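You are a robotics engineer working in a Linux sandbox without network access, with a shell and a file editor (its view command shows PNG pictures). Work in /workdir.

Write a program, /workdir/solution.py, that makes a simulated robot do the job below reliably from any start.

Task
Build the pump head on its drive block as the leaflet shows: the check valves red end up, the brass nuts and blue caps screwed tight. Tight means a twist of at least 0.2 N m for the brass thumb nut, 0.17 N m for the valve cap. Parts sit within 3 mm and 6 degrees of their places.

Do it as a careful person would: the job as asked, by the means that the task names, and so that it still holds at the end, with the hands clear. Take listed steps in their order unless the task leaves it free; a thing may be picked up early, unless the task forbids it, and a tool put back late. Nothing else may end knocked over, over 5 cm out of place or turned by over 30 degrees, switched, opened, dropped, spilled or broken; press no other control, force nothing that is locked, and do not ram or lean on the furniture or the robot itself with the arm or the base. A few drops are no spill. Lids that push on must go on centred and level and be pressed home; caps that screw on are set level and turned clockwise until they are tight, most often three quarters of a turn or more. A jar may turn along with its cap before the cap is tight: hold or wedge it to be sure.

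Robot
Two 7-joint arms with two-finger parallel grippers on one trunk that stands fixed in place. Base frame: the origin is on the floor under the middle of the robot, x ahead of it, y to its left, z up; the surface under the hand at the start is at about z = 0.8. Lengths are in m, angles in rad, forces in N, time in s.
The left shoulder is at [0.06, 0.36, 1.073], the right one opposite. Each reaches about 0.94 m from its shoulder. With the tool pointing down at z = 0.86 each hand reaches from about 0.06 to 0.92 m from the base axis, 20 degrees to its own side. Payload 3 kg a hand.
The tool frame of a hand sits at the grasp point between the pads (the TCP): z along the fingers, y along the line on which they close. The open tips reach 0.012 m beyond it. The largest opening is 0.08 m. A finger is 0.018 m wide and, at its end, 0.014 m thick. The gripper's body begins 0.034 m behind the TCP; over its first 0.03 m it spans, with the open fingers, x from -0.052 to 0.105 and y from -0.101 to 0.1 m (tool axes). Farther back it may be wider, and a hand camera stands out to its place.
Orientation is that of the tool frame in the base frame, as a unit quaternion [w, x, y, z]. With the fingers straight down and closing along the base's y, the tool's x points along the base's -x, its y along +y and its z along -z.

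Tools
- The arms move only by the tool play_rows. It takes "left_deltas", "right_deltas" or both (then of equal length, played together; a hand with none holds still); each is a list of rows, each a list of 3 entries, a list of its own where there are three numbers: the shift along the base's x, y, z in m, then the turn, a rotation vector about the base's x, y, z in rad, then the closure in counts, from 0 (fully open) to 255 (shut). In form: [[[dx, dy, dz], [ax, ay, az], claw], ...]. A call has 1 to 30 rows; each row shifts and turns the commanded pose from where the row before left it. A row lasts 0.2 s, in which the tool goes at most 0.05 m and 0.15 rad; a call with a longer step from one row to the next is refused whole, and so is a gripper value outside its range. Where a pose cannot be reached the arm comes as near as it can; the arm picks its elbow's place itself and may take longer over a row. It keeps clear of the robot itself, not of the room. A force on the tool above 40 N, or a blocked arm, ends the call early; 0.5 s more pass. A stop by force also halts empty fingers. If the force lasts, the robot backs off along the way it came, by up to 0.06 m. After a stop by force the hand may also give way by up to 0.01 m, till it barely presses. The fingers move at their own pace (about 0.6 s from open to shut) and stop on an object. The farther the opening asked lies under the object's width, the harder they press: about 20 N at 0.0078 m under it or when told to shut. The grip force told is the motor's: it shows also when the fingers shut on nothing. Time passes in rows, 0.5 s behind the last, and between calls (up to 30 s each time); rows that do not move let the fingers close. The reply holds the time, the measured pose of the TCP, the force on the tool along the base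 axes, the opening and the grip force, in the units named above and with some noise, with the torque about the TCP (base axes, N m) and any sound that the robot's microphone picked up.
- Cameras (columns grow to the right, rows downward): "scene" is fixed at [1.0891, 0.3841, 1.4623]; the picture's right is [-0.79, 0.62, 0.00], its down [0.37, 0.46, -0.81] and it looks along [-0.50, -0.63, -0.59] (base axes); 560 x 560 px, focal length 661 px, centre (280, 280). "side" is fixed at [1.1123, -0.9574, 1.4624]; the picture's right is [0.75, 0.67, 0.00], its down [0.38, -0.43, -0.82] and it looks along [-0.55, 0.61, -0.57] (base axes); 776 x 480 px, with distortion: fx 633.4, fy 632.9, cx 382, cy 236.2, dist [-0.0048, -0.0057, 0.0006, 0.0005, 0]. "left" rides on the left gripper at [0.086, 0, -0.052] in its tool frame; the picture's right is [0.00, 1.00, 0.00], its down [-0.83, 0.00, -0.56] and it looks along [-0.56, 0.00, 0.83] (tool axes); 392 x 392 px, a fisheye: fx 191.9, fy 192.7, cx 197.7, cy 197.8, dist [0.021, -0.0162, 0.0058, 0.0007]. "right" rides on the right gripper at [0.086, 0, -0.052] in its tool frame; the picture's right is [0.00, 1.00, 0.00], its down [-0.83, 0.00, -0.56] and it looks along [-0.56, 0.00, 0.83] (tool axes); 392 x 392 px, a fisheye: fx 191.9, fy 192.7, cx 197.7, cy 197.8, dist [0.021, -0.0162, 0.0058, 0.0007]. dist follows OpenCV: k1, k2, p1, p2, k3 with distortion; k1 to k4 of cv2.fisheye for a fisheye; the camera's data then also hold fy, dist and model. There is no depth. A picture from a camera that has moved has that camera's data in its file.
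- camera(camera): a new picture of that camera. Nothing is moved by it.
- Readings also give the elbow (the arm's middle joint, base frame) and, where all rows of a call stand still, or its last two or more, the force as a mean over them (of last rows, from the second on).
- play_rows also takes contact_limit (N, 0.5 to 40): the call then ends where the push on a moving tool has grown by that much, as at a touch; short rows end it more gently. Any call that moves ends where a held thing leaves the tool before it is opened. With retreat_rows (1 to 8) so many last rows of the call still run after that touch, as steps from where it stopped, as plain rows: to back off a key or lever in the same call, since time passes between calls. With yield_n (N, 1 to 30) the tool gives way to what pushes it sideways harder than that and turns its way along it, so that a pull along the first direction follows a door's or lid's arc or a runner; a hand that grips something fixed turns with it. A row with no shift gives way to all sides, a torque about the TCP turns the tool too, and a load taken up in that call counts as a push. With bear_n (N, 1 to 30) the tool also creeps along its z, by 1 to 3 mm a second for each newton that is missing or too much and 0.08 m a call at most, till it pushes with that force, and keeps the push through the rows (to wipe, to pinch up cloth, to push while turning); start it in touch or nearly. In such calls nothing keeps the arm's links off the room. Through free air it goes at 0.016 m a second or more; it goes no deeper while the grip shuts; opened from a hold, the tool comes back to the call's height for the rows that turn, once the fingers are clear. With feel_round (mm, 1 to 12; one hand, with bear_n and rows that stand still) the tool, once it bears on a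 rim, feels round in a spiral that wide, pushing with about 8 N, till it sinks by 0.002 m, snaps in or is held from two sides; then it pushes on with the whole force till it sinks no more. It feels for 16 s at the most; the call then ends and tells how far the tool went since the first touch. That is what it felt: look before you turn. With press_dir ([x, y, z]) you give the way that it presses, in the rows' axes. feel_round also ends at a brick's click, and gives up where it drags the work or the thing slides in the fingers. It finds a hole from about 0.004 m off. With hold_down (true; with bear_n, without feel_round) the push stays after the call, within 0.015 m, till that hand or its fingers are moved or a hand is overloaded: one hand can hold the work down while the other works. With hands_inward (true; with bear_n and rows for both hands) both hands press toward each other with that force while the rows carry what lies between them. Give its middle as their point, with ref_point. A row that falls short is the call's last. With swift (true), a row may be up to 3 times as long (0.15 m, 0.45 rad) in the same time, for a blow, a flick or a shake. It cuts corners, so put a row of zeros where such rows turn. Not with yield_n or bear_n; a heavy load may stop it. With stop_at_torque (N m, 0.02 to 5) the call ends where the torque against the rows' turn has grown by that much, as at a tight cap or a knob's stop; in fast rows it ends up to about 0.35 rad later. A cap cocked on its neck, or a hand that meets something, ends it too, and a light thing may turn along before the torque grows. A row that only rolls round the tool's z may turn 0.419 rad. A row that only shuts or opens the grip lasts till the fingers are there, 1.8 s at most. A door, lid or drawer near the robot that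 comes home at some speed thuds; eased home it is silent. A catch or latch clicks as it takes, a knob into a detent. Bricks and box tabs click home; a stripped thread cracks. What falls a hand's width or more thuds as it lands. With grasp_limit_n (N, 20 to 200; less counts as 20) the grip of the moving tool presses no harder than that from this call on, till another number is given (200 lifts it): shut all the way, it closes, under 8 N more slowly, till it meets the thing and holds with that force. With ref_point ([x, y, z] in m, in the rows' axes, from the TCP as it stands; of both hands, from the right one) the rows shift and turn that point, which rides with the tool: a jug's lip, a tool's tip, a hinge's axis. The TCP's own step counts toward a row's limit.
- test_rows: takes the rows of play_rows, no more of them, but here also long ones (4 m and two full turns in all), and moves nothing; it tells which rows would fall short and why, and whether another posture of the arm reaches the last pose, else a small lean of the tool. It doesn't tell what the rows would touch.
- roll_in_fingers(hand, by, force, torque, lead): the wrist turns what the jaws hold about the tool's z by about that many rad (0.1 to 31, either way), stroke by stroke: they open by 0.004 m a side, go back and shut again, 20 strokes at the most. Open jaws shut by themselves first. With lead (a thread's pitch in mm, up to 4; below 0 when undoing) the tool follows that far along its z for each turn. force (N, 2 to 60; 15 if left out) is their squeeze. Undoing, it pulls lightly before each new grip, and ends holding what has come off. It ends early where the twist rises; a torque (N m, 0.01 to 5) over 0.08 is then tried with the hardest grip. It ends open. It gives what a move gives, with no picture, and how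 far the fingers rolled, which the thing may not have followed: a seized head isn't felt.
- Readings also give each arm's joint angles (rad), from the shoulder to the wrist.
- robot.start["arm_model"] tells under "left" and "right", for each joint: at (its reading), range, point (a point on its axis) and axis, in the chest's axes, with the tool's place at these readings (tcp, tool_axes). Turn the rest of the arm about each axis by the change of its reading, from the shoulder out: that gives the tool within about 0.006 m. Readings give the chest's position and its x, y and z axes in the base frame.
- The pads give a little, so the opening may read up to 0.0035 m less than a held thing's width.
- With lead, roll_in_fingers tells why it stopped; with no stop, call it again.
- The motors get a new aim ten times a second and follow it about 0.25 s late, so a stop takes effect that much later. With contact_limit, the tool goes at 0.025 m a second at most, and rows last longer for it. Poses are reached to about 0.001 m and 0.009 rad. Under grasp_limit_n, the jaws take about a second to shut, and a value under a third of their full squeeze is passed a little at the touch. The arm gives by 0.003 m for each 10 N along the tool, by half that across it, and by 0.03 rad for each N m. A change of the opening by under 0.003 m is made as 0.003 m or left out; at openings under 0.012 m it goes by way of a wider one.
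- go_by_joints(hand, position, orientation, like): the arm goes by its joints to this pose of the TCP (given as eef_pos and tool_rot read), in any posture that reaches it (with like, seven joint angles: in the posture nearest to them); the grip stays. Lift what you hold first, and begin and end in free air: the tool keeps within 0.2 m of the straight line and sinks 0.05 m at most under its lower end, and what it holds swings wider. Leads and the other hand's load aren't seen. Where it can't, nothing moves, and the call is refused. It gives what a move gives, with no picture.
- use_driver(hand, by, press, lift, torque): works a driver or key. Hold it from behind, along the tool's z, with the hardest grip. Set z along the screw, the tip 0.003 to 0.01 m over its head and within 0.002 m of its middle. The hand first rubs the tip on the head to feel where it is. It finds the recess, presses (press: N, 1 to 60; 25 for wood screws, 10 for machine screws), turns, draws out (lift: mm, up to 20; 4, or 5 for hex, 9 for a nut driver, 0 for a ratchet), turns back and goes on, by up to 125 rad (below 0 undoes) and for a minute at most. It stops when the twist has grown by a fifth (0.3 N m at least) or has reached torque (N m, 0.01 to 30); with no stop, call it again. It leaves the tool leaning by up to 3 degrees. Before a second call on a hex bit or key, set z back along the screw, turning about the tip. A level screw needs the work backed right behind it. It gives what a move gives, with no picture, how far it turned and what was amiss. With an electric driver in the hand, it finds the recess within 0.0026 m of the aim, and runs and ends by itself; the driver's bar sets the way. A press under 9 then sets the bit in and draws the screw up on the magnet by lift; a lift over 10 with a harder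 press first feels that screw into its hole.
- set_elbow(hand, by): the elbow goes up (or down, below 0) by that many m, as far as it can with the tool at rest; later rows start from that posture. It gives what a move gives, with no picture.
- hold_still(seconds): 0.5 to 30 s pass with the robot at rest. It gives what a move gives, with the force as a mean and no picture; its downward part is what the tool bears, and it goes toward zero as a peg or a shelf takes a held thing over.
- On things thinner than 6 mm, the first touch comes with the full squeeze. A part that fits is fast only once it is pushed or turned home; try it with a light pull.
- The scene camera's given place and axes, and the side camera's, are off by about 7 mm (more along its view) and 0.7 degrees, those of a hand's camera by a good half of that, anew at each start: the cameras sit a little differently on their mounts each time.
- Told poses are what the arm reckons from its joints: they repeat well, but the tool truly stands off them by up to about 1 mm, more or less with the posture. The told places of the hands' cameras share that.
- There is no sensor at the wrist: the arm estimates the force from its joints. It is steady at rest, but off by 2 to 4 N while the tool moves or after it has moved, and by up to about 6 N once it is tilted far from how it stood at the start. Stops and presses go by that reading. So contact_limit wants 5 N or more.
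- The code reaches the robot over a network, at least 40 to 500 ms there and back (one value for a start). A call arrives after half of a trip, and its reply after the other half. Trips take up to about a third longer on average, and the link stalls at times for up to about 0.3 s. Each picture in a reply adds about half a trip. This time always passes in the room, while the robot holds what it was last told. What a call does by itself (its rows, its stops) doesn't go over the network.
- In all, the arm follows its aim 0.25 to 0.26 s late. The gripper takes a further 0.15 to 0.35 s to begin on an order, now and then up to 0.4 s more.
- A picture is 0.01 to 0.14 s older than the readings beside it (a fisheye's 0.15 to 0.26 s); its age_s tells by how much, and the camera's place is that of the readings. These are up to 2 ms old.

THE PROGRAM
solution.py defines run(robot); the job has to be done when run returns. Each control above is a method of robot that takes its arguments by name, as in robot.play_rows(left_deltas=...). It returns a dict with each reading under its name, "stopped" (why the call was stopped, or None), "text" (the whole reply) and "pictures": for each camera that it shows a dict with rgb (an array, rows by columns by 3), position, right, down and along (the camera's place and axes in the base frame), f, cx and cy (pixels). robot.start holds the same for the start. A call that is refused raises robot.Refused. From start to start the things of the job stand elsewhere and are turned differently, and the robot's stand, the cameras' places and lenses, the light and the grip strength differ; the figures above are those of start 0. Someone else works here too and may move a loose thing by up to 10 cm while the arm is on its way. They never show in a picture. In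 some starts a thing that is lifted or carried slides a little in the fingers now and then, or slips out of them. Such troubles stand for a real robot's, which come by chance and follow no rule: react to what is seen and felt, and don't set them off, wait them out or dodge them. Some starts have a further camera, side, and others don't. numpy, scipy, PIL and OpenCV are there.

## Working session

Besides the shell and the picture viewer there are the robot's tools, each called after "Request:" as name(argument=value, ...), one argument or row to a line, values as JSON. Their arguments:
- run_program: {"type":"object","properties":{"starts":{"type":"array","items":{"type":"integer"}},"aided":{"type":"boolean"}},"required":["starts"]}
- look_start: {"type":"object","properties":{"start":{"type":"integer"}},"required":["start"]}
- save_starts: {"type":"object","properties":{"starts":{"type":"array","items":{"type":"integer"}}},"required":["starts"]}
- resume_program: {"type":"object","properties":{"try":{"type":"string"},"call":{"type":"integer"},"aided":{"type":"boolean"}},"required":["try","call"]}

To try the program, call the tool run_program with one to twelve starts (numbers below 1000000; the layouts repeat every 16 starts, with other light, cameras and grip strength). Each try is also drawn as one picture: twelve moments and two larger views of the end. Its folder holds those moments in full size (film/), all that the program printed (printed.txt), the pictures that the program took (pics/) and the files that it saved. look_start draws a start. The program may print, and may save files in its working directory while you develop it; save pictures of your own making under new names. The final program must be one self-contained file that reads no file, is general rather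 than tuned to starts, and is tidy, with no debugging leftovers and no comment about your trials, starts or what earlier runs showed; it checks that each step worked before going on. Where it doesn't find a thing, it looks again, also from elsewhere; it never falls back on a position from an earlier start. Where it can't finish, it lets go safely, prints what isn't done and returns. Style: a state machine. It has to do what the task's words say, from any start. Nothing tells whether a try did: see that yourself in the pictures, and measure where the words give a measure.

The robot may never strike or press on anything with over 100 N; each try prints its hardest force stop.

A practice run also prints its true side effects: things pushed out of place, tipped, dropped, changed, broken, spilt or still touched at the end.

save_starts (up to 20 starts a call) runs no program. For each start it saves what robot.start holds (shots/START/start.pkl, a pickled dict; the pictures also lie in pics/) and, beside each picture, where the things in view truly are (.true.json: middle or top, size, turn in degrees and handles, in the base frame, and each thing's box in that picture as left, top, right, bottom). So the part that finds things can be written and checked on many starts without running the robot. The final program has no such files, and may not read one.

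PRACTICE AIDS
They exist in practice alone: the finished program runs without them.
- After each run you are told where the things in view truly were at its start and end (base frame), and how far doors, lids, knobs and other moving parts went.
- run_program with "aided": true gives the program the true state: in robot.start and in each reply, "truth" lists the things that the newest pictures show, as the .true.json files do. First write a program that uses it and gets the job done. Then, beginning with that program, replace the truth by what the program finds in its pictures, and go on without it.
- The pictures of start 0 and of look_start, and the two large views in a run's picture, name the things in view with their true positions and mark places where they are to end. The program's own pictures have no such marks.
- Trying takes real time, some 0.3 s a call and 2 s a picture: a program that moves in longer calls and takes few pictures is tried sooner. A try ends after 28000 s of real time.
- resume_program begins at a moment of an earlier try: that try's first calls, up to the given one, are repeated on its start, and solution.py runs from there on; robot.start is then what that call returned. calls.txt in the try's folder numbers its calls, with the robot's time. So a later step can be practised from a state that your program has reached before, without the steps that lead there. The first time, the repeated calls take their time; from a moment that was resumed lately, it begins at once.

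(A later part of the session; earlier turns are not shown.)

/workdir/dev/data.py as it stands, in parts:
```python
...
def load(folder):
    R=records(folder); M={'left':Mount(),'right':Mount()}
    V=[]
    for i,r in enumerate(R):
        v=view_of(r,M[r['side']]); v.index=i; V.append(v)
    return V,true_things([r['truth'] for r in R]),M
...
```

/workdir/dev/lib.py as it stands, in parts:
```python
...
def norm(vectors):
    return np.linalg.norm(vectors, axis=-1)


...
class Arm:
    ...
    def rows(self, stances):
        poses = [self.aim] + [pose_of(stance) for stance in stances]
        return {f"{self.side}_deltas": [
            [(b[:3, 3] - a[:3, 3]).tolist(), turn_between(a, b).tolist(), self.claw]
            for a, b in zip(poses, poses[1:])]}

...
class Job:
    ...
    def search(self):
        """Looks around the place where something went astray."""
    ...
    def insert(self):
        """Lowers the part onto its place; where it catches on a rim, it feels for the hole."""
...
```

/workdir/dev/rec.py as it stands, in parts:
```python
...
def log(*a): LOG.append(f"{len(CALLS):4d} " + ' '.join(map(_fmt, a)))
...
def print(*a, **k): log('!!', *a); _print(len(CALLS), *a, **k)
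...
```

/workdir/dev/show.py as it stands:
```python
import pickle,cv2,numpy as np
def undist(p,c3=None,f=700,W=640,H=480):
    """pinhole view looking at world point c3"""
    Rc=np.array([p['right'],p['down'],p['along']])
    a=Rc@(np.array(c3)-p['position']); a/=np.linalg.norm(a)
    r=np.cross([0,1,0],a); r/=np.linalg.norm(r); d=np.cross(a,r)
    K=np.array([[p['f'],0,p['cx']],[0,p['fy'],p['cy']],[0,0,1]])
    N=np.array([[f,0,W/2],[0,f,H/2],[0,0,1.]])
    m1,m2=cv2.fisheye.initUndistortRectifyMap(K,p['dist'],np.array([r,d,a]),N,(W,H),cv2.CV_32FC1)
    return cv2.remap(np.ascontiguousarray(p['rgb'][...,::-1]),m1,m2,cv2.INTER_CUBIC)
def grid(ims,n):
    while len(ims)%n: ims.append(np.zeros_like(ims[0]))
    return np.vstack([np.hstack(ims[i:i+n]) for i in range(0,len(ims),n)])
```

```bash
cd /workdir; grep -E "measure (pump head|drive block|wash plate)|SCREW|LET_GO|DRAG|drag|!!" runs/025_start2/log.txt | cut -c1-150 | sed -n 3,90p
```

```text
 138   measure drive block [-0.3  0.  -0.1] merit 0.70 [#51 #52 #53] <true [ 0.4 -0.6 -0.4] z0.8 yaw89 tilt0>
 145 LET_GO t294 piston@[ 0.6618 -0.3307  0.8357]/74.4 
 154   measure drive block [-0.2  0.2  0.3] merit 0.68 [#55 #56 #57] <true [ 0.5 -0.7 -0.8] z0.8 yaw89 tilt0>
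 154 !! DEV skip piston
 178 DRAG t377 wash plate@[ 0.9435 -0.4375  0.8   ]/88.6 
 186   measure wash plate [-0.   0.   0.8] merit 0.85 [#64 #65 #66] <true [ 0.5 -0.6 -0.8] z0.8 yaw89 tilt0>
 195   drag [ 0.9495 -0.4379  0.833  -0.0875  0.6     0.    ] [ 0.8598 -0.4301  0.833  -0.0875  0.3     0.    ] -0.0059 12.3000 <true [ 1.5 -0.6  0. ]
 196   dragged 9.7000 <true [-91.5   8.4   0. ] z0.8 yaw89 tilt0>
 209   measure wash plate [-4.1  0.6  0.6] merit 0.85 [#68 #69 #70 #71] <true [ 0.3 -1.  -0.6] z0.8 yaw89 tilt0>
 215   measure wash plate [ 0.3 -0.1  0.8] merit 0.85 [#72 #73 #74] <true [ 0.  -0.9 -0.8] z0.8 yaw89 tilt0>
 229   measure drive block [ 0.  -0.1 -0.3] merit 0.47 [#77 #78 #79] <true [ 0.5 -0.6 -0.2] z0.8 yaw89 tilt0>
 234 LET_GO t469 wash plate@[ 0.6619 -0.3053  0.852 ]/89.2 
 243   measure drive block [0.1 0.4 0.4] merit 0.70 [#81 #82 #83] <true [ 0.3 -0.9 -0.9] z0.8 yaw89 tilt0>
 263   measure drive block [-0.2 -0.   0.2] merit 0.72 [#89 #90 #91] <true [ 0.4 -0.8 -0.7] z0.8 yaw89 tilt0>
 263   measure wash plate [-0.1 -0.1  0.6] merit 0.80 [#89 #90 #91] <true [ 0.4 -0.5 -0.6] z0.85 yaw89 tilt0>
 268 LET_GO t521 piston seal@[ 0.6613 -0.331   0.8686]/29.2 
 277   measure drive block [-0.3  0.2  0.2] merit 0.73 [#93 #94 #95] <true [ 0.5 -0.8 -0.7] z0.8 yaw89 tilt0>
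 277   measure wash plate [0.1 0.2 0.7] merit 0.81 [#93 #94 #95] <true [ 0.4 -0.6 -0.7] z0.85 yaw89 tilt0>
 297   measure drive block [ 0.  -0.1  0.1] merit 0.72 [#101 #102 #103] <true [ 0.4 -0.6 -0.6] z0.8 yaw89 tilt0>
 297   measure wash plate [0.1 0.2 0.5] merit 0.82 [#101 #102 #103] <true [ 0.2 -0.6 -0.5] z0.85 yaw89 tilt0>
 302 LET_GO t572 piston seal@[ 0.6622 -0.2815  0.869 ]/-30.6 
 311   measure drive block [-0.1  0.  -0. ] merit 0.72 [#105 #106 #107] <true [ 0.3 -0.6 -0.5] z0.8 yaw89 tilt0>
 311   measure wash plate [-0.1  0.1  0.9] merit 0.79 [#105 #106 #107] <true [ 0.3 -0.8 -0.9] z0.85 yaw89 tilt0>
 317   measure pump head [0.6 0.  0.4] merit 0.75 [#108 #109 #110] <true [ 0.5 -0.4 -0.4] z0.8 yaw-66 tilt0>
 332   measure drive block [-0.2  0.1  0.1] merit 0.46 [#113 #114 #115] <true [ 0.4 -0.7 -0.6] z0.8 yaw89 tilt0>
 340 LET_GO t632 pump head@[ 0.6616 -0.3064  0.8683]/-90.6 
 349   measure drive block [-0.   0.2  0.4] merit 0.78 [#117 #118 #119] <true [ 0.6 -0.8 -0.9] z0.8 yaw89 tilt0>
 371   measure drive block [-0.1  0.1  0.4] merit 0.74 [#125 #126 #127] <true [ 0.5 -0.8 -0.9] z0.8 yaw89 tilt0>
 378 SCREW t688 brass thumb nut@[ 0.6611 -0.3734  0.9022]/13.8 
 471   measure drive block [-0.  -0.2  0.5] merit 0.76 [#129 #130 #131] <true [ 0.5 -0.5 -1. ] z0.8 yaw89 tilt0>
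 492   measure drive block [-0.1 -0.2  0.3] merit 0.78 [#137 #138 #139] <true [ 0.6 -0.4 -0.8] z0.8 yaw89 tilt0>
 498 SCREW t884 brass thumb nut@[ 0.6625 -0.238   0.9021]/14.4 
 595   measure drive block [ 2.2 -2.8  1.2] merit 0.76 [#141 #142 #143] <true [ 0.8  0.5 -1.7] z0.8 yaw87 tilt0>
 615   measure drive block [0.2 0.4 0.3] merit 0.77 [#149 #150 #151] <true [ 0.6  0.1 -0.8] z0.8 yaw87 tilt0>
 615   measure pump head [0.  0.1 0.6] merit 0.75 [#149 #150 #151] <true [ 0.5 -0.1 -0.6] z0.868 yaw87 tilt0>
 621 LET_GO t1083 check valve@[ 0.6652 -0.283   0.8983]/-3.4 
 630   measure drive block [-0.  -0.1  0.2] merit 0.78 [#153 #154 #155] <true [ 0.6  0.1 -0.7] z0.8 yaw87 tilt0>
 630   measure pump head [0.1 0.1 0.5] merit 0.73 [#153 #154 #155] <true [ 0.5 -0.2 -0.5] z0.868 yaw87 tilt0>
 651   measure drive block [-0.1  0.3  0.4] merit 0.76 [#161 #162 #163] <true [ 0.7 -0.1 -0.9] z0.8 yaw87 tilt0>
 651   measure pump head [ 0.  -0.2  0.1] merit 0.72 [#161 #162 #163] <true [ 0.5 -0.2 -0.1] z0.868 yaw87 tilt0>
 657 LET_GO t1135 check valve@[ 0.6627 -0.3324  0.8973]/-18.4 
 666   measure drive block [0.1 0.  0.4] merit 0.77 [#165 #166 #167] <true [ 0.6 -0.1 -0.9] z0.8 yaw87 tilt0>
 666   measure pump head [ 0.  -0.6  0.2] merit 0.71 [#165 #166 #167] <true [ 0.5  0.5 -0.2] z0.868 yaw87 tilt0>
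 687   measure drive block [ 0.2 -0.3  0.2] merit 0.77 [#173 #174 #175] <true [ 0.5  0.2 -0.7] z0.8 yaw87 tilt0>
 687   measure pump head [-0.1  1.1  0.5] merit 0.71 [#173 #174 #175] <true [ 0.3 -0.3 -0.5] z0.868 yaw87 tilt0>
 694 SCREW t1189 valve cap@[ 0.6657 -0.2827  0.9083]/11.1 
 760   measure drive block [-0.2  0.1 -0.8] merit 0.77 [#177 #178 #179] <true [0.5 0.2 0.3] z0.8 yaw87 tilt0>
 760   measure pump head [-0.   0.6  0.8] merit 0.74 [#177 #178 #179] <true [ 0.4 -1.  -0.8] z0.868 yaw87 tilt0>
 780   measure drive block [-0.3  0.2  0.5] merit 0.78 [#185 #186 #187] <true [ 0.7 -0.1 -1. ] z0.8 yaw87 tilt0>
 780   measure pump head [0.3 1.  0.5] merit 0.72 [#185 #186 #187] <true [ 0.3 -2.2 -0.5] z0.868 yaw87 tilt0>
 786 SCREW t1330 valve cap@[ 0.6636 -0.3311  0.9091]/-2.8 
 842 SCREW t1425 valve cap@[ 0.6638 -0.3313  0.907 ]/0.0 
 857 !! screw: the right wrist did not get round (stopped in row 5 (right hand): the held thing left the tool; the commanded pose is now the measured 
 869   measure drive block [0.1 5.9 1.7] merit 0.36 [#190 #191 #192 #193] <true [ 9.8 -1.1 -2.2] z0.8 yaw89 tilt0>
 875   measure drive block [9.6 5.3 0.1] merit 0.67 [#194 #195 #196] <true [ 0.1 -0.3 -0.6] z0.8 yaw89 tilt0>
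 875   measure pump head [-0.2 -1.1  0.6] merit 0.75 [#194 #195 #196] <true [-0.  -1.4 -0.6] z0.868 yaw88 tilt0>
 875 SCREW t1482 valve cap@[ 0.6725 -0.3269  0.904 ]/-1.7 
 901 SCREW t1522 valve cap@[ 0.6725 -0.3269  0.9049]/0.0 
 943   measure drive block [-0.1  0.3  0.2] merit 0.79 [#197 #198 #199] <true [ 0.2 -0.6 -0.7] z0.8 yaw88 tilt0>
 943   measure pump head [ 0.1 -0.5  0.5] merit 0.74 [#197 #198 #199] <true [-0.  -1.2 -0.5] z0.868 yaw88 tilt0>
 964   measure drive block [-0.3 -0.4 -0.1] merit 0.67 [#205 #206 #207] <true [ 0.4 -0.1 -0.4] z0.8 yaw88 tilt0>
 964   measure pump head [0.2 0.1 0.1] merit 0.76 [#205 #206 #207] <true [-0.  -0.8 -0.1] z0.868 yaw88 tilt0>
 971 LET_GO t1622 link capillary@[ 0.6732 -0.3024  0.9281]/-91.9 
 995   measure drive block [-0.3  0.1  0. ] merit 0.69 [#209 #210 #211] <true [ 0.5 -0.3 -0.5] z0.8 yaw88 tilt0>
 995   measure pump head [0.1 0.1 0.2] merit 0.72 [#209 #210 #211] <true [-0.  -1.1 -0.2] z0.868 yaw88 tilt0>
1017 !! all parts are fitted
```

```bash
cd /workdir; python3 - <<'E'
import re,glob,numpy as np
for f in sorted(glob.glob('runs/025_start*/log.txt')):
    print(f); out=[]; name=''
    for l in open(f):
        if ' PICK ' in l: name=l.split('@')[0].split(' ',4)[-1]; out.append([l.split()[0]+' '+name[-12:]])
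        m=re.search(r' hold .*<true \[(.*?)\] z.* tilt(\d+)',l)
        if m: out[-1].append(f"{np.array(m.group(1).split(),float)[2]:+.1f}/{m.group(2)}")
    for o in out:
        if len(o)>1: print('  ',' '.join(o))
E
grep -hE "insert|felt|seated|twist " runs/025_start*/log.txt | cut -c1-110 | awk '{printf "%s | ", $0; if (NR%2==0) print ""}' | sed -e 's/<true//g; s/yaw[-0-9]*//g; s/\[#[^]]*\]//g' | cut -c1-200
```

```text
runs/025_start0/log.txt
   87 t191 piston +0.2/1 -0.5/1 +0.3/1 -0.3/1 +0.3/1
   126 piston -0.3/0 -0.4/0 -0.6/0 -0.6/0 -0.2/0
   164 wash plate +0.1/0 +0.4/0 -0.2/0 -0.6/0 -0.1/0
   199 piston seal +0.3/0 +0.4/0 +0.5/0 -0.2/0 +0.1/0
   237 piston seal +0.1/0 +0.5/0 +0.1/0 +0.5/0 +0.5/0
   271 pump head +0.3/0 +0.2/0 +0.0/0 -0.4/0 +0.5/0
   308 ss thumb nut -0.2/0 +0.6/0 +0.6/0 +0.5/0 +0.2/0
   429 ss thumb nut +0.2/0 -0.5/0 +0.4/0 +0.5/0 -0.5/1
   664 check valve +0.1/1 -0.2/0 -0.5/0 -0.2/0 -0.4/1
   699 check valve -0.8/0 -0.3/0 -0.4/0 -0.1/0 -0.2/0
   738 valve cap +0.0/0 +0.2/0 +0.1/0 -0.4/0 +0.5/0
   831 valve cap +0.4/0 -0.2/0 +0.1/0 +0.1/0 +0.6/0
   940 nk capillary -0.4/0 +0.2/0 +0.5/0 +0.2/0 +0.1/0
runs/025_start2/log.txt
   92 t214 piston -0.2/1
   122 piston -0.2/1 +0.3/1 -0.1/1 +0.0/1 -0.5/1
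   215 wash plate -0.3/0 +0.4/0 +0.5/0 -0.1/0 +0.1/0
   249 piston seal +0.1/0 +0.3/0 +0.5/0 +0.4/0 +0.9/0
   283 piston seal -0.3/0 +0.1/0 +0.3/0 +0.2/0 +0.3/0
   317 pump head -0.1/0 -0.4/0 -0.7/0 +0.0/0 +0.2/0
   355 ss thumb nut -0.1/0 -0.3/0 -0.6/0 -0.4/0 +0.3/0
   477 ss thumb nut +0.3/0 +0.4/0 +0.4/0 +0.3/0 +0.1/0
   601 check valve -0.2/1 -0.1/1 +0.7/1 +0.0/1 +0.7/0
   636 check valve -0.1/0 -1.3/0 -1.2/0 -0.9/0 -0.9/0
   672 valve cap +0.4/0 +0.5/0 +0.0/0 +0.4/0 +0.4/0
   766 valve cap +0.2/0 +0.0/0 +0.4/0 +0.0/0 -0.1/0
   949 nk capillary -0.3/0 +0.1/0 +0.4/0 +0.2/0 -0.3/0
runs/025_start7/log.txt
   89 t197 piston +0.2/1 -0.3/1 -0.4/1 +0.3/1 +0.0/1
   126 piston +0.3/1 -0.4/1 +0.0/1 +0.7/1 +0.5/1
   161 wash plate +0.3/0 -0.3/0 +0.1/0 +0.4/0 -0.0/0
   199 piston seal +0.4/0 +0.6/0 +0.0/0 -0.1/0 -0.2/0
   235 piston seal -0.0/0 +0.4/0 -0.3/0 +0.1/0 -0.7/0
   270 pump head -0.1/0 +0.0/0 -0.5/0 +0.0/0 -0.3/0
   308 ss thumb nut -0.1/0 -0.1/0 +0.2/0 -0.2/0 +0.5/0
   429 ss thumb nut +0.4/1 +0.1/0 +0.6/0 +0.1/0 +0.4/1
   552 check valve -0.3/0 -0.2/0 -0.1/0 -0.2/0 -0.1/0
   614 check valve -0.2/0 +0.3/0
   634 check valve +0.1/0 -0.2/1 +0.5/1 -0.1/0 -0.2/0
   670 valve cap -0.4/0 +0.1/0 +0.1/0 +0.4/0 -0.5/0
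   760 valve cap -0.0/0 -0.6/0 +0.1/0 -0.2/0 +0.6/0
   855 nk capillary +0.6/0 +0.2/0 -0.0/0 +0.2/0 +0.2/0
runs/025_start9/log.txt
   93 t208 piston +0.1/1 +0.3/1 +0.1/1 +0.0/1 +0.5/1
 111   insert 0.0356 -1.6000  [0.2 0.6 0.4] z0.835  tilt1> |  120   seated 0.7190 [ 0.0001  0.0001 -0.0004]   [ 0.3 -0.3 -0. ] z0.826  tilt0> | 
 149   insert 0.0357 -0.4000  [-0.3  0.3  0.3] z0.836  tilt1> |  158   seated 0.6830 [-0.0001 -0.0004 -0.0003]   [ 0.6 -0.1 -0. ] z0.826  tilt0> | 
 184   insert 0.0518 -0.9000  [0.1 0.4 0.2] z0.852  tilt0> |  193   seated 0.8085 [-0.0004 -0.0002  0.0012]   [ 0.  -0.2 -0. ] z0.85  tilt0> | 
 222   insert 0.0688 0.5000  [ 0.3 -1.  -0.2] z0.869  tilt0> |  231   seated 0.7262 [ 0.0008 -0.0004  0.0008]   [ 1.1 -0.7  0.6] z0.868  tilt0> | 
 256   insert 0.0693 -0.6000  [0.5 0.2 0.3] z0.869  tilt0> |  265   seated 0.7087 [ 0.0004 -0.0001  0.001 ]   [ 0.8 -0.5  0.6] z0.868  tilt0> | 
 293   insert 0.0697 -1.1000  [ 0.7  1.2 -1.7] z0.868  tilt0> |  302   seated 0.7234 [0.0003 0.     0.0007]   [ 1.1  0.9 -0. ] z0.868  tilt0> | 
 329   insert 0.1021 -0.8000  [ 0.5 -0.4 -0.6] z0.902  tilt0> |  330   felt 0.1021 -1.4000  [ 0.5 -0.4 -0.6] z0.902  tilt0> | 
 409   twist 0.0002 1.8000 True  [-0.8  0.  -0.5] z0.896  tilt0> |  423   seated 0.7995 [ 0.0002  0.0003 -0.0002]   [ 0.4  0.5 -0.7] z0.896  tilt0> | 
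 452   insert 0.1023 0.1000  [ 0.5 -0.  -0.8] z0.902  tilt0> |  453   felt 0.0989 -1.5000  [1.1 0.4 2.6] z0.902  tilt0> | 
 472   seated 0.7157 [0.     0.0003 0.0058]   [1.1 0.5 2.6] z0.902  tilt0> |  684   insert 0.0980 0.0000  [ 0.9 -0.4  0. ] z0.898  tilt0> | 
 693   seated 0.7418 [-0.0004 -0.0002  0.0009]   [ 1.2 -0.3 -0. ] z0.896  tilt0> |  723   insert 0.0979 -0.4000  [ 0.9 -0.3  0.1] z0.898  tilt0> | 
 732   seated 0.7853 [ 0.0002 -0.0007  0.0003]   [ 1.3 -0.3 -0. ] z0.896  tilt0> |  759   insert 0.1085 1.7000  [ 1.  -0.1 -0.5] z0.908  tilt0> | 
 760   felt 0.1083 0.0000  [ 1.4  0.3 -0.3] z0.908  tilt0> |  812   twist 0.0001 1.4000 True  [ 0.8  0.5 -0. ] z0.904  tilt0> | 
 825   seated 0.7880 [0.     0.0009 0.0001]   [ 0.9  0.3 -0.1] z0.904  tilt0> |  851   insert 0.1084 -1.6000  [ 0.7 -0.6 -0.4] z0.908  tilt0> | 
 852   felt 0.1083 0.1000  [ 0.7 -0.6 -0.3] z0.908  tilt0> |  921   twist 0.0002 0.8000 True  [ 0.2 -0.4 -0. ] z0.904  tilt0> | 
 934   seated 0.7877 [-0.0001  0.0006  0.0003]   [ 0.2 -0.5 -0.2] z0.904  tilt0> |  963   insert 0.1282 3.3000  [-0.6 -0.2  0.5] z0.928  tilt0> | 
 990   seated 0.7628 [-0.     -0.0003  0.0002]   [ 0.6 -0.2 -0.4] z0.922  tilt0> |  145   insert 0.0357 1.3000  [-0.7 -0.4  0.3] z0.836  tilt1> | 
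 154   seated 0.7141 [ 0.     -0.0001 -0.0002]   [ 0.8 -0.7 -0. ] z0.826  tilt0> |  234   insert 0.0520 1.6000  [ 0.1 -0.7 -0. ] z0.852  tilt0> | 
 243   seated 0.8088 [ 0.0001 -0.0002  0.0007]   [ 0.3 -0.9 -0. ] z0.85  tilt0> |  268   insert 0.0686 2.8000  [-0.3  0.  -0. ] z0.869  tilt0> | 
 277   seated 0.7382 [-0.0002 -0.0003  0.0006]   [ 0.8 -0.5  0.6] z0.868  tilt0> |  302   insert 0.0690 2.0000  [-0.2 -0.5  0.6] z0.869  tilt0> | 
 311   seated 0.8027 [-0.0005 -0.0016  0.0005]   [-0.2 -1.6  0.6] z0.868  tilt0> |  340   insert 0.0683 -2.9000  [ 0.4  1.3 -0.3] z0.868  tilt0> | 
 349   seated 0.7545 [0.0001 0.0002 0.0005]   [ 0.5  0.2 -0. ] z0.868  tilt0> |  377   insert 0.1022 0.5000  [ 0.  -0.7 -0.7] z0.902  tilt0> | 
 378   felt 0.1022 1.4000  [-0.  -0.6 -0.7] z0.902  tilt0> |  458   twist 0.0004 6.7000 True  [-0.1 -0.3 -0.5] z0.896  tilt0> | 
 471   seated 0.8126 [ 0.0002  0.0002 -0.0002]   [ 0.  -0.1 -0.9] z0.896  tilt0> |  497   insert 0.1021 0.7000  [-0.4  0.  -0.6] z0.902  tilt0> | 
 498   felt 0.1021 1.1000  [-0.4  0.  -0.6] z0.902  tilt0> |  581   twist 0.0014 1.0000 True  [ 4.6 -2.5  0.5] z0.897  tilt0> | 
 595   seated 0.7952 [0.0003 0.0007 0.0006]   [-0.2  0.5 -0.9] z0.897  tilt0> |  621   insert 0.0983 1.6000  [-0.2  0.   0.7] z0.899  tilt0> | 
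 630   seated 0.7758 [-0.0001 -0.0004  0.0002]   [ 0.1  0.  -0. ] z0.896  tilt0> |  657   insert 0.0973 1.2000  [ 0.3 -0.6 -1.3] z0.896  tilt0> | 
 666   seated 0.7380 [-0.0003  0.0004  0.0006]   [-0.  -0.2 -0. ] z0.896  tilt0> |  693   insert 0.1083 2.6000  [-0.5 -0.2 -0.3] z0.908  tilt0> | 
 694   felt 0.1083 2.5000  [-0.6 -0.3 -0.3] z0.908  tilt0> |  746   twist 0.0004 1.5000 True  [-0.8  0.1 -0. ] z0.904  tilt0> | 
 760   seated 0.7954 [ 0.0002 -0.0005 -0.0002]   [-0.8  0.  -0.4] z0.904  tilt0> |  785   insert 0.1097 4.6000  [ 0.4 -0.8  0.3] z0.91  tilt0> | 
 786   felt 0.1091 1.7000  [-1.5 -1.9 -1.1] z0.908  tilt0> |  835   twist 0.0030 3.2000 True  [-2.8  2.3  2. ] z0.906  tilt0> | 
 875   seated 0.7865 [ 0.0002 -0.0003  0.0014]   [-1.1 -2.  -2. ] z0.905  tilt0> |  900   twist 0.0009 20.5000 False  [ 0.5 -1.1 -0. ] z0.904  tilt0> | 
 929   twist 0.0004 2.6000 True  [-0.5 -1.1 -0. ] z0.904  tilt0> |  943   seated 0.7916 [ 0.0002 -0.0002 -0.0002]   [-0.4 -1.4 -0.4] z0.904  tilt0> | 
 971   insert 0.1281 4.6000  [-1.2  0.4  0.5] z0.928  tilt0> |  995   seated 0.7667 [-0.0001 -0.0001 -0.    ]   [ 0.1  0.  -0.4] z0.922  tilt0> | 
 111   insert 0.0353 -0.2000  [-0.8  0.4 -0.3] z0.835  tilt1> |  120   seated 0.6685 [ 0.0003  0.0002 -0.0013]   [0.5 0.3 0. ] z0.826  tilt0> | 
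 146   insert 0.0363 0.3000  [-0.9  0.  -0.3] z0.836  tilt2> |  155   seated 0.6516 [-0.0001  0.0002 -0.0008]   [-0.2 -0.3  0. ] z0.826  tilt0> | 
 184   insert 0.0521 -0.1000  [ 0.5  0.1 -0.1] z0.852  tilt0> |  193   seated 0.8012 [-0.0012 -0.      0.0009]   [-0.3 -0.1  0. ] z0.85  tilt0> | 
 220   insert 0.0689 0.2000  [-1.   0.2 -0.3] z0.869  tilt0> |  229   seated 0.6957 [ 0.0006 -0.0004  0.0004]   [1.4 0.1 0.6] z0.868  tilt0> | 
 255   insert 0.0692 -0.3000  [-0.6  0.   0.4] z0.869  tilt0> |  264   seated 0.6899 [ 0.0009 -0.0004  0.0003]   [ 1.6 -0.3  0.6] z0.868  tilt0> | 
 293   insert 0.0685 -3.4000  [ 0.5  1.  -0.5] z0.868  tilt0> |  302   seated 0.6810 [-0.0003  0.      0.0004]   [-0.2  0.6  0. ] z0.868  tilt0> | 
 328   insert 0.1021 0.7000  [-0.4 -0.2 -0.6] z0.902  tilt0> |  329   felt 0.1020 1.1000  [-0.6 -0.2 -0.5] z0.902  tilt0> | 
 409   twist 0.0003 1.8000 True  [-0.6 -0.1 -0.5] z0.896  tilt0> |  423   seated 0.7788 [-0.      0.0004 -0.0004]   [-0.   0.4 -0.8] z0.896  tilt0> | 
 448   insert 0.1020 -0.1000  [-0.5  0.6 -0.5] z0.902  tilt0> |  449   felt 0.1013 0.6000  [-0.3  0.7  0.2] z0.902  tilt0> | 
 531   twist 0.0003 3.1000 True  [-0.5  0.4 -0.5] z0.896  tilt0> |  546   seated 0.7608 [ 0.0007  0.0002 -0.0003]   [-0.  -0.2 -0.8] z0.896  tilt0> | 
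 573   insert 0.0973 -0.1000  [-0.5 -0.3 -0.3] z0.897  tilt0> |  582   seated 0.7503 [-0.     -0.0002  0.0004]   [ 0.4 -0.2  0. ] z0.896  tilt0> | 
 655   insert 0.0978 1.1000  [-0.3  0.6  0.2] z0.898  tilt1> |  664   seated 0.7488 [-0.0004 -0.0002  0.0006]   [0.7 0.3 0. ] z0.896  tilt0> | 
 690   insert 0.1085 0.9000  [-0.7 -0.7 -0.5] z0.908  tilt0> |  691   felt 0.1085 1.3000  [-0.8 -0.7 -0.5] z0.908  tilt0> | 
 741   twist 0.0004 1.3000 True  [-0.9 -0.7  0. ] z0.904  tilt0> |  754   seated 0.7885 [-0.0007 -0.     -0.0001]   [-0.7 -0.6 -0.4] z0.904  tilt0> | 
 783   insert 0.1085 -0.8000  [ 0.2 -0.  -0.5] z0.908  tilt0> |  784   felt 0.1085 -0.5000  [ 0.1 -0.  -0.5] z0.908  tilt0> | 
 835   twist 0.0003 2.2000 True  [0.  0.2 0. ] z0.904  tilt0> |  849   seated 0.7912 [-0.0001  0.0002  0.    ]   [ 0.1  0.6 -0.3] z0.904  tilt0> | 
 877   insert 0.1272 0.7000  [-0.3  0.6  0.5] z0.927  tilt0> |  903   seated 0.7472 [-0.0008 -0.0002 -0.    ]   [-0.8  0.4 -0.3] z0.922  tilt0> | 
 113   insert 0.0352 1.1000  [ 0.1 -0.4 -0.2] z0.835  tilt1> |  122   seated 0.6935 [-0.0001  0.0003 -0.0001]   [-0.  -1.4 -0. ] z0.826  tilt0> | 
```

```bash
cd /workdir; cat > dev/t1.py <<'E'
import sys; sys.path.insert(0,'/workdir/dev')
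from data import *
for run in sys.argv[1:]:
    C=pickle.load(open(run+'/calls.pkl','rb')); line=''; last=''
    for i,c in enumerate(C):
        if c['tag']!=last and c['tag'] not in('screw','tighten') and line: print(run[-7:],line); line=''
        last=c['tag']
        if c['tag'] not in('screw','tighten') or c['control']!='play_rows': continue
        s=c['side']; r=c['reply']; rows=c['args'][s+'_deltas']; ang=sum(x[1][2] for x in rows)
        if ang<-0.3 and (rows[0][2]==255 or c['tag']=='tighten' and r[s+'_force'][2]>0.5 or 'stop_at_torque' in c['args']):
            line+=f" {'T' if c['tag']=='tighten' else ''}{r[s+'_ft_torque'][2]:.2f}"+(f"(row{r['stopped'].split()[3]})" if r['stopped'] else '')+(f"[F{norm(np.array(r[s+'_force'][:2])):.0f}]" if norm(np.array(r[s+'_force'][:2]))>7 else '')
E
python3 dev/t1.py runs/025_start0 runs/025_start2 runs/025_start7 runs/024_start15; sed -n 1,200p dev/e_nut.py | head -80
```

```text
_start0  0.16 0.16 -0.04 0.08 0.03 -0.06 0.13 -0.01 0.16 0.02 -0.10 -0.11 0.05 0.06 T0.07(row3) T0.17[F14]
_start0  0.04 0.08 -0.05 0.10 -0.02 -0.16 -0.20 0.10 T0.14(row10) T-0.04[F15]
_start0  -0.02 0.03 0.03 0.02 0.11 0.15 -0.13 -0.01 0.01 0.17 0.13 T0.08(row9) T0.12[F12]
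_start2  0.19 -0.07 -0.04 -0.01 0.02 0.12 -0.07 0.05 -0.03 0.10 -0.02 -0.04 -0.02 0.18 T-0.01(row4) T0.26[F13]
_start2  0.05 0.05 0.21 -0.07 0.00 0.02[F8] -0.18[F10] 0.04[F13] 0.08[F16] 0.01[F17] 0.03[F17] 0.05[F19] 0.04[F17] 0.10[F14] T0.05(row10) T0.10
_start2  -0.01 0.10 -0.13 -0.04 0.03 -0.15 0.30 0.22 T-0.02(row7) T0.25[F17]
_start2  0.10[F9] 0.03[F18] 0.13[F23] 0.07[F20] 0.01[F18] 0.06[F23] 0.04[F22] 0.18[F22] T0.13(row10) T0.07[F18] -0.03[F13] 0.05[F18] 0.09(row5)
_start2  -0.01 0.09 T0.00 0.33 0.47 0.11 T0.02(row5) T0.31[F16]
_start7  0.06 0.06 -0.05 -0.08 0.10 0.00 0.06 -0.02 -0.03 0.00 0.09 0.11 -0.04 0.27 T-0.02(row4) T0.20[F15]
_start7  0.15 -0.06 0.13[F7] 0.02 0.03 -0.28 0.02 0.07 -0.11 0.12 0.01 0.05[F7] 0.01 0.14 T0.17(row4) T0.40[F16]
_start7  -0.04 0.08 0.04 0.09 0.09 0.08 0.31 0.34 T-0.10(row10) T0.17[F15]
_start7  0.10 -0.07 -0.01 0.27 0.08 -0.29 0.10 0.10 T-0.05(row10) T0.23[F18]
start15  0.14 0.18 0.10 0.13 0.05 0.24 0.15 0.08 0.20 0.11 0.01 0.11 0.04 0.03 T0.17(row13) T0.21[F9] 0.36 0.44 0.41 0.36 0.20 T0.08(row13) T0.19[F9]
start15  0.14 0.09 0.13 0.09 0.00 0.14 0.19 0.09 0.12 0.05 0.00 0.03 0.24 0.35 T0.08(row15) T0.26[F7] 0.07 0.14 -0.02 0.27 0.02 0.20 T0.10(row12) T0.19 0.09 0.11 0.13 0.12 0.13 0.10 T0.14[F9] 0.32 0.26 0.08 0.27 0.17 0.11 T0.14(row7) T0.16[F8]

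def run(robot):
    readings = dict(robot.start); a = Arm(robot, 'right', readings); a.claw = 130
    def show(tag):
        r = readings
        extra = [l[:50] for l in r['text'].splitlines() if not l.startswith(('left', 'right', 'chest', 'time_s'))][:3]
        nut = [(t['foot_top_z'][0], t['yaw']) for t in r.get('truth') or [] if 'nut' in t['name'] and t['centre'][2] > .85]
        blk = [(t['centre'][:2], t['yaw']) for t in r.get('truth') or [] if 'block' in t['name']]
        print(tag, r['right_eef_pos'], 'Fz', r['right_force'][2], 'Tz', r['right_ft_torque'][2], 'w', r['right_grip_width'], nut, blk, extra or '')
    a.call('roll_in_fingers', hand='right', by=20, force=20, torque=0.05, lead=1.0); a.aim = a.pose; show('seat')
    home = stance_at(a.pose[:3, 3], a.stance[3] + a.reading('joint angles')[6] + 1.0)
    def twist(z, opening, by, step, **k):
        a.open_to(0.04); g = home.copy(); g[2] = z; a.slide(g); a.settle(g); a.open_to(opening)
        if k: a.play([a.stance] * 6, **k); a.aim = a.pose
        g = a.stance; a.play(between(g, g - [0, 0, 0, by, 0, 0], turn=step), **k); a.aim = a.pose
    twist(0.9135, 0, 2.0, 0.07); show('plain slow')
    twist(0.9135, 0, 2.0, 0.14); show('plain fast')
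    twist(0.9098, 0, 2.0, 0.07); show('deep slow')
    twist(0.9098, 0, 2.0, 0.14); show('deep fast')
    a.open_to(0.04); a.rise(0.02)
    for force in (15, 22, 29):
        twist(0.9275, 0.016, 1.2, 0.07, bear_n=force); show(f'top {force}'); a.rise(0.008)
```

```bash
cd /workdir; for r in 011_start4 012_start4 013_start0 014_start0 015_start0 016_start0 017_start0 018_start0 019_start0 020_start0 021_start0; do echo "== $r"; grep -v "^ *$" runs/$r/printed.txt | tail -14 | cut -c1-230; done
```

```text
== 011_start4
4.0 [-0.4  0.3 -0.1] [-0.1 -0.9  1.1] cam [ 86.69   0.78 -51.77] [-0.5622  0.0004  0.827 ]
5.5 [-0.4  0.3 -0.2] [-0.1 -0.9  1.1] cam [ 86.69   0.78 -51.67] [-0.5621  0.0004  0.8271]
7.0 [-0.4  0.3 -0.2] [-0.1 -0.9  1.1] cam [ 86.69   0.78 -51.67] [-0.5621  0.0003  0.8271]
8.6 [-0.4  0.3 -0.2] [-0.1 -0.9  1.1] cam [ 86.69   0.78 -51.67] [-0.5621  0.0004  0.8271]
12.6 [-0.1 -0.   0.1] [-2.3 -0.6  2.7] cam [ 86.49   0.39 -51.77] [-0.5627 -0.0013  0.8267]
13.9 [-0.1 -0.   0.1] [-2.3 -0.6  2.7] cam [ 86.49   0.39 -51.77] [-0.5627 -0.0013  0.8267]
15.1 [-0.1 -0.   0.1] [-2.3 -0.6  2.7] cam [ 86.49   0.39 -51.77] [-0.5627 -0.0013  0.8267]
16.4 [-0.1 -0.   0.1] [-2.3 -0.6  2.7] cam [ 86.49   0.39 -51.77] [-0.5627 -0.0013  0.8267]
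== 012_start4
== 013_start0
   390 hold [-0.01  0.43  0.05] [ 0.13 -0.41  0.  ] 0.64
   392 hold [-0.01  0.13  0.06] [ 0.36 -0.36  0.  ] 0.6
   394 hold [-0.02  0.15  0.02] [ 0.37 -0.08  0.  ] 0.59
   396 hold [-0.04  0.08 -0.  ] [ 0.3  -0.13  0.  ] 0.57
   396 measure drive block [ 0.24 -0.19 -0.15] 0.82
   396 measure pump head [0.22 0.28 0.12] 0.71
   401 insert 0.0005 0.0984 [-0.1, 0.8, -0.5]
   411 measure drive block [-0.16  0.03 -0.57] 0.82
   411 measure check valve [-0.4   0.15  0.22] 0.72
   truth [([0.617, -0.254, 0.908], [0.896, 0.92], 0)]
approach 411 valve cap ('right', array([ 0.73, -0.25,  0.82,  3.89,  0.  ,  0.  ])) None
   418 measure valve cap [-0.24  0.34  0.06] 0.78
pick: the valve cap is not between the fingers
recover 423 valve cap ('right', array([ 0.73, -0.25,  0.82, -2.39, -0.  , -0.  ])) None
== 014_start0
turn 660.9 [0.6221, -0.3477, 0.9135] 100.0 F [0.7, 0.2, 0.5] T [-0.19, 0.13, 0.36] w 0.0251 20.1 [([0.896, 0.913], 0.0, 0)] [([0.618, -0.279, 0.852], 94.0)] []
turn 662.2 [0.6221, -0.3478, 0.9135] 97.5 F [1.9, -0.2, 0.0] T [-0.25, 0.03, 0.0] w 0.0253 20.4 [([0.896, 0.913], 0.0, 0)] [([0.618, -0.279, 0.852], 94.0)] []
turn 663.5 [0.6221, -0.3478, 0.9136] 95.1 F [0.1, -0.4, 1.5] T [-0.06, 0.3, 0.04] w 0.0253 20.4 [([0.896, 0.913], 0.0, 0)] [([0.618, -0.279, 0.852], 94.0)] []
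turn 664.8 [0.6221, -0.3478, 0.9135] 92.9 F [0.5, -0.2, -1.0] T [-0.1, -0.09, 0.21] w 0.0254 19.4 [([0.896, 0.913], 0.0, 0)] [([0.618, -0.279, 0.852], 94.0)] []
turn 666.1 [0.6221, -0.3478, 0.9135] 90.6 F [-0.1, -0.8, -0.9] T [-0.13, -0.09, 0.02] w 0.0254 19.6 [([0.896, 0.913], 0.0, 0)] [([0.618, -0.279, 0.852], 94.0)] []
turn 667.4 [0.622, -0.3477, 0.9136] 88.3 F [0.8, -0.6, -0.9] T [-0.04, 0.02, 0.09] w 0.0254 20.6 [([0.896, 0.913], 0.0, 0)] [([0.618, -0.279, 0.852], 94.0)] []
turn 668.7 [0.622, -0.3477, 0.9135] 86.2 F [0.1, -0.9, -1.6] T [-0.03, 0.31, -0.07] w 0.0254 19.6 [([0.896, 0.913], 0.0, 0)] [([0.618, -0.279, 0.852], 94.0)] []
turn 670.0 [0.622, -0.3479, 0.9135] 83.7 F [1.6, -0.3, -1.1] T [-0.23, 0.26, 0.25] w 0.0253 20.1 [([0.896, 0.913], 0.0, 0)] [([0.618, -0.279, 0.852], 94.0)] []
turn 671.3 [0.6219, -0.348, 0.9136] 81.5 F [1.1, -0.3, -0.4] T [-0.27, 0.37, -0.01] w 0.0253 19.9 [([0.896, 0.913], 0.0, 0)] [([0.618, -0.279, 0.852], 94.0)] []
turn 672.6 [0.622, -0.3475, 0.9136] 79.2 F [1.2, 0.1, 0.7] T [-0.05, 0.14, 0.08] w 0.025 19.8 [([0.896, 0.913], 0.0, 0)] [([0.618, -0.279, 0.852], 94.0)] []
turn 674.0 [0.622, -0.3475, 0.9135] 76.8 F [1.3, -0.5, -1.3] T [-0.06, 0.1, -0.18] w 0.0248 20.4 [([0.896, 0.913], 0.0, 0)] [([0.618, -0.279, 0.852], 94.0)] []
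turn 675.3 [0.622, -0.3473, 0.9135] 74.5 F [0.5, 0.6, 0.6] T [-0.02, 0.46, -0.04] w 0.0248 19.3 [([0.896, 0.913], 0.0, 0)] [([0.618, -0.279, 0.852], 94.0)] []
turn 676.6 [0.622, -0.3473, 0.9134] 72.6 F [0.9, -0.2, 0.2] T [-0.12, 0.24, 0.18] w 0.0248 20.0 [([0.896, 0.913], -1.0, 0)] [([0.618, -0.279, 0.852], 94.0)] []
turn 677.9 [0.622, -0.3473, 0.9134] 70.0 F [0.4, -0.1, -0.7] T [-0.31, 0.02, 0.11] w 0.025 19.4 [([0.896, 0.913], -1.0, 0)] [([0.618, -0.279, 0.852], 94.0)] []
== 015_start0
r.05 587.4 217.0 Tz -0.03 w 0.0389 0.0 [(0.896, 22.0)] ['fingers rolled: 3.211', 'strokes: 4', 'stopped: the twist at the wrist rose to the torque asked for']
-0.614
0.1 turned 0.09 594.4 233.6 Tz 0.03 w 0.0253 19.6 [(0.896, 14.0)] ['stopped in row 4 (right hand): the torque grew by the amount asked; th']
0.14 turned 0.02 601.5 238.3 Tz -0.24 w 0.0248 20.1 [(0.896, 13.0)] ['stopped in row 2 (right hand): the torque grew by the amount asked; th']
0.18 turned 0.02 608.0 238.8 Tz -0.23 w 0.0248 19.7 [(0.896, 13.0)] ['stopped in row 2 (right hand): the torque grew by the amount asked; th']
0.2 turned 0.15 616.2 230.9 Tz -0.21 w 0.0248 19.9 [(0.896, 6.0)] ['stopped in row 5 (right hand): the torque grew by the amount asked; th']
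0.22 turned 0.06 623.5 236.5 Tz -0.2 w 0.025 20.4 [(0.896, 7.0)] ['stopped in row 3 (right hand): the torque grew by the amount asked; th']
0.24 turned 0.22 631.6 227.0 Tz -0.09 w 0.0248 20.0 [(0.896, 3.0)] ['stopped in row 7 (right hand): the torque grew by the amount asked; th']
0.26 turned 0.02 638.6 238.4 Tz -0.3 w 0.0254 19.8 [(0.896, 3.0)] ['stopped in row 2 (right hand): the torque grew by the amount asked; th']
0.28 turned 0.22 646.7 226.8 Tz -0.19 w 0.025 20.0 [(0.896, 3.0)] ['stopped in row 8 (right hand): the torque grew by the amount asked; th']
0.3 turned 0.20 655.1 228.2 Tz -0.14 w 0.0248 20.0 [(0.896, 3.0)] ['stopped in row 6 (right hand): the torque grew by the amount asked; th']
0.34 turned 1.18 671.0 171.1 Tz 0.02 w 0.025 19.9 [(0.896, 3.0)] []
0.4 turned 1.18 688.0 169.8 Tz 0.08 w 0.025 20.1 [(0.896, 2.0)] []
== 016_start0
r.05 0.9129 217.0 Fz -1.3 Tz -0.03 w 0.0389 [(0.896, 22.0)] ['fingers rolled: 3.211', 'strokes: 4', 'stopped: the twist at the wrist rose to the torque asked for']
130 Tz mean -0.006 sd 0.072 [22.0, 22.0, 22.0, 22.0, 22.0, 22.0, 22.0, 22.0]
255 Tz mean 0.13 sd 0.112 [19.0, 7.0, 1.0, 1.0, 0.0, 0.0, 0.0, 0.0]
130 Tz mean -0.03 sd 0.088 [0.0, 0.0, 0.0, 0.0, 0.0, 0.0, 0.0, 0.0]
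255 Tz mean 0.083 sd 0.118 [0.0, 0.0, 0.0, -1.0, -1.0, -1.0, -1.0, -1.0]
shut 0.9209 117.5 Fz 0.1 Tz -0.17 w 0.0253 [(0.896, -1.0)] 
push 0.9209 117.5 Fz 4.3 Tz -0.2 w 0.0253 [(0.896, -1.0)] 
push 0.9208 117.5 Fz 8.3 Tz -0.15 w 0.0253 [(0.896, -1.0)] 
push 0.9204 117.3 Fz 11.1 Tz -0.1 w 0.0253 [(0.896, -1.0)] 
push 0.9191 117.3 Fz 13.8 Tz -0.12 w 0.0253 [(0.896, -1.0)] 
push 0.9191 117.3 Fz 16.2 Tz -0.1 w 0.0253 [(0.896, -1.0)] 
push 0.919 117.4 Fz 20.2 Tz -0.11 w 0.0253 [(0.896, -1.0)] 
push 0.919 117.4 Fz 24.3 Tz -0.1 w 0.0253 [(0.896, -1.0)] 
== 017_start0
0.15 0.9129 Fz -0.1 Tz -0.08 w 0.0389 [(0.896, 8.0)] [94.0] ['fingers rolled: 0.0', 'strokes: 2', 'stopped: the twist at the wrist rose to the torque']
0.17 0.9129 Fz -1.4 Tz -0.16 w 0.0389 [(0.896, 8.0)] [94.0] ['fingers rolled: 0.0', 'strokes: 2', 'stopped: the twist at the wrist rose to the torque']
0.19 0.9129 Fz -0.4 Tz -0.04 w 0.0389 [(0.896, 8.0)] [94.0] ['fingers rolled: 0.017', 'strokes: 2', 'stopped: the twist at the wrist rose to the torque']
0.2 0.9129 Fz -0.1 Tz -0.02 w 0.0397 [(0.896, 1.0)] [94.0] ['fingers rolled: 2.007', 'strokes: 2']
0.21 0.9133 Fz -0.6 Tz -0.07 w 0.04 [(0.896, 1.0)] [93.0] ['fingers rolled: 1.553', 'strokes: 3', 'stopped: the twist at the wrist rose to the torque']
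0.22 0.9133 Fz 0.1 Tz -0.17 w 0.039 [(0.896, 0.0)] [93.0] ['fingers rolled: 2.007', 'strokes: 3']
0.23 0.9135 Fz 0.4 Tz 0.03 w 0.039 [(0.896, -1.0)] [93.0] ['fingers rolled: 0.035', 'strokes: 2', 'stopped: the twist at the wrist rose to the torque']
0.24 0.9134 Fz 1.0 Tz 0.07 w 0.0398 [(0.896, 0.0)] [93.0] ['fingers rolled: 1.466', 'strokes: 3', 'stopped: the twist at the wrist rose to the torque']
bear 0.9189 Fz 5.4 Tz -0.06 w 0.0251 [(0.896, 0.0)] [93.0] 
6 0.9145 Fz 3.5 Tz 0.17 w 0.0254 [(0.896, 0.0)] [93.0] 
bear 0.9135 Fz 11.7 Tz 0.09 w 0.0253 [(0.896, 0.0)] [93.0] 
12 0.9132 Fz 11.5 Tz 0.16 w 0.0254 [(0.896, -3.0)] [93.0] 
bear 0.9083 Fz 20.5 Tz 0.04 w 0.0256 [(0.896, -3.0)] [93.0] 
20 0.9081 Fz 22.7 Tz 0.03 w 0.025 [(0.896, -13.0)] [93.0] 
== 018_start0
shut 0.892 [2.2, -0.6, -0.1] 0.0322 19.7
[(np.float64(892.0), 3.9), (np.float64(892.0), 6.1), (np.float64(892.0), 10.1), (np.float64(891.9), 12.5), (np.float64(891.5), 14.1), (np.float64(891.2), 17.6), (np.float64(890.0), 18.1), (np.float64(889.4), 19.7), (np.float64(887
[(np.float64(887.7), 19.2), (np.float64(887.7), 19.1), (np.float64(887.7), 19.2), (np.float64(887.7), 19.1)]
[(np.float64(887.7), 15.4, [0.8]), (np.float64(887.7), 13.4, [0.8]), (np.float64(887.7), 8.8, [0.8]), (np.float64(887.7), 6.8, [0.8]), (np.float64(887.6), 3.8, [0.8]), (np.float64(887.6), 2.3, [0.8]), (np.float64(887.6), -2.7, [0.
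== 019_start0
seat [0.6223, -0.3468, 0.9129] Fz -1.3 Tz -0.03 w 0.0389 [(0.896, 22.0)] [([0.618, -0.279], 94.0)] ['fingers rolled: 3.211', 'strokes: 4', 'stopped: the twist at the wrist rose to the torque']
plain slow [0.6222, -0.3468, 0.9132] Fz -0.2 Tz -0.01 w 0.0256 [(0.896, 1.0)] [([0.618, -0.279], 94.0)] 
plain fast [0.6223, -0.3468, 0.9136] Fz -0.8 Tz 0.09 w 0.0254 [(0.896, 0.0)] [([0.618, -0.279], 94.0)] 
deep slow [0.622, -0.3469, 0.9097] Fz -0.2 Tz -0.02 w 0.0254 [(0.896, 0.0)] [([0.618, -0.279], 94.0)] 
deep fast [0.6221, -0.3473, 0.91] Fz -0.5 Tz 0.03 w 0.0254 [(0.896, -1.0)] [([0.618, -0.279], 94.0)] 
top 15 [0.6229, -0.3464, 0.9253] Fz 14.4 Tz -0.01 w 0.0166 [(0.896, -6.0)] [([0.618, -0.279], 94.0)] 
top 22 [0.6232, -0.347, 0.9251] Fz 21.9 Tz 0.24 w 0.017 [(0.896, -16.0)] [([0.618, -0.279], 94.0)] 
top 29 [0.6219, -0.3493, 0.9251] Fz 31.1 Tz 0.2 w 0.015 [(0.896, -26.0)] [([0.618, -0.279], 94.0)] 
== 020_start0
  File "solution.py", line 1220, in run
    go('insert')
    ~~^^^^^^^^^^
  File "solution.py", line 1218, in go
    while state.__name__ != until: state = state()
                                           ~~~~~^^
  File "solution.py", line 1063, in approach
    views = self.views_about(raised(self.grasp.stance, 0.055))
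  File "solution.py", line 970, in views_about
    arm.travel(other, cloud)
    ~~~~~~~~~~^^^^^^^^^^^^^^
  File "solution.py", line 748, in travel
    raise Trouble(f"the {self.side} arm fell short")
<run_path>.Trouble: the right arm fell short
== 021_start0
0.2 2.0 1.7  [ 0.   0.3 -0.1] [-0.002  0.002  0.006]
0.17 2.0 1.7  [0.  0.1 0.5] [ 0.    -0.003  0.007]
0.17 -4.0 2.7  [ 0.1  0.3 -0.1] [-0.002 -0.001 -0.01 ]
0.17 2.0 2.2  [-0.4  0.3  0.1] [-0.002  0.     0.006]
0.17 2.0 1.7  [-0.5  0.4  0.3] [ 0.    -0.003  0.007]
0.17 -4.0 2.8  [ 0.1  0.1 -0.1] [ 0.003 -0.005 -0.008]
0.17 2.0 2.1  [ 0.2  0.1 -0.5] [0.002 0.002 0.006]
ok [0, 0, -0.001] [0, 0, -0.4]
ok [0.0002, 0, 0] [0.004, 0, 0.4]
ok [0, 0, 0] [0.02, 0, -0.4]
{'stopped': 'None', 'text': 'every row is in reach', 'every row is in reach': '', 'truth': "[{'name': 'pump drive block', 'centre': [0.619, -0.279, 0.852], 'size': [0.2, 0.11, 0.105], 'yaw': 94.0, 'tilt': 0, 'foot_top_z': [0.8, 0.
{'stopped': 'None', 'text': 'left hand would fall short: row 2 (row 2: joint 1 at its end (1 is at the shoulder); short by 0.171 m and 0.0 rad; no clear posture reaches the last pose from here)', 'left hand would fall short': 'row
None [0.829  0.3599 1.0992] ['left hand out of reach, approached as far as the arm can: row 6 (row 6: joint 1 at its end (1 is at the shoulder); short by 0.011 m and 0.0 rad)', "left joints allow a turn about the tool's z of: [2.7
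[0.5887 0.3592 1.0978] ["left joints allow a turn about the tool's z of: [2.967, -3.491]"]
```

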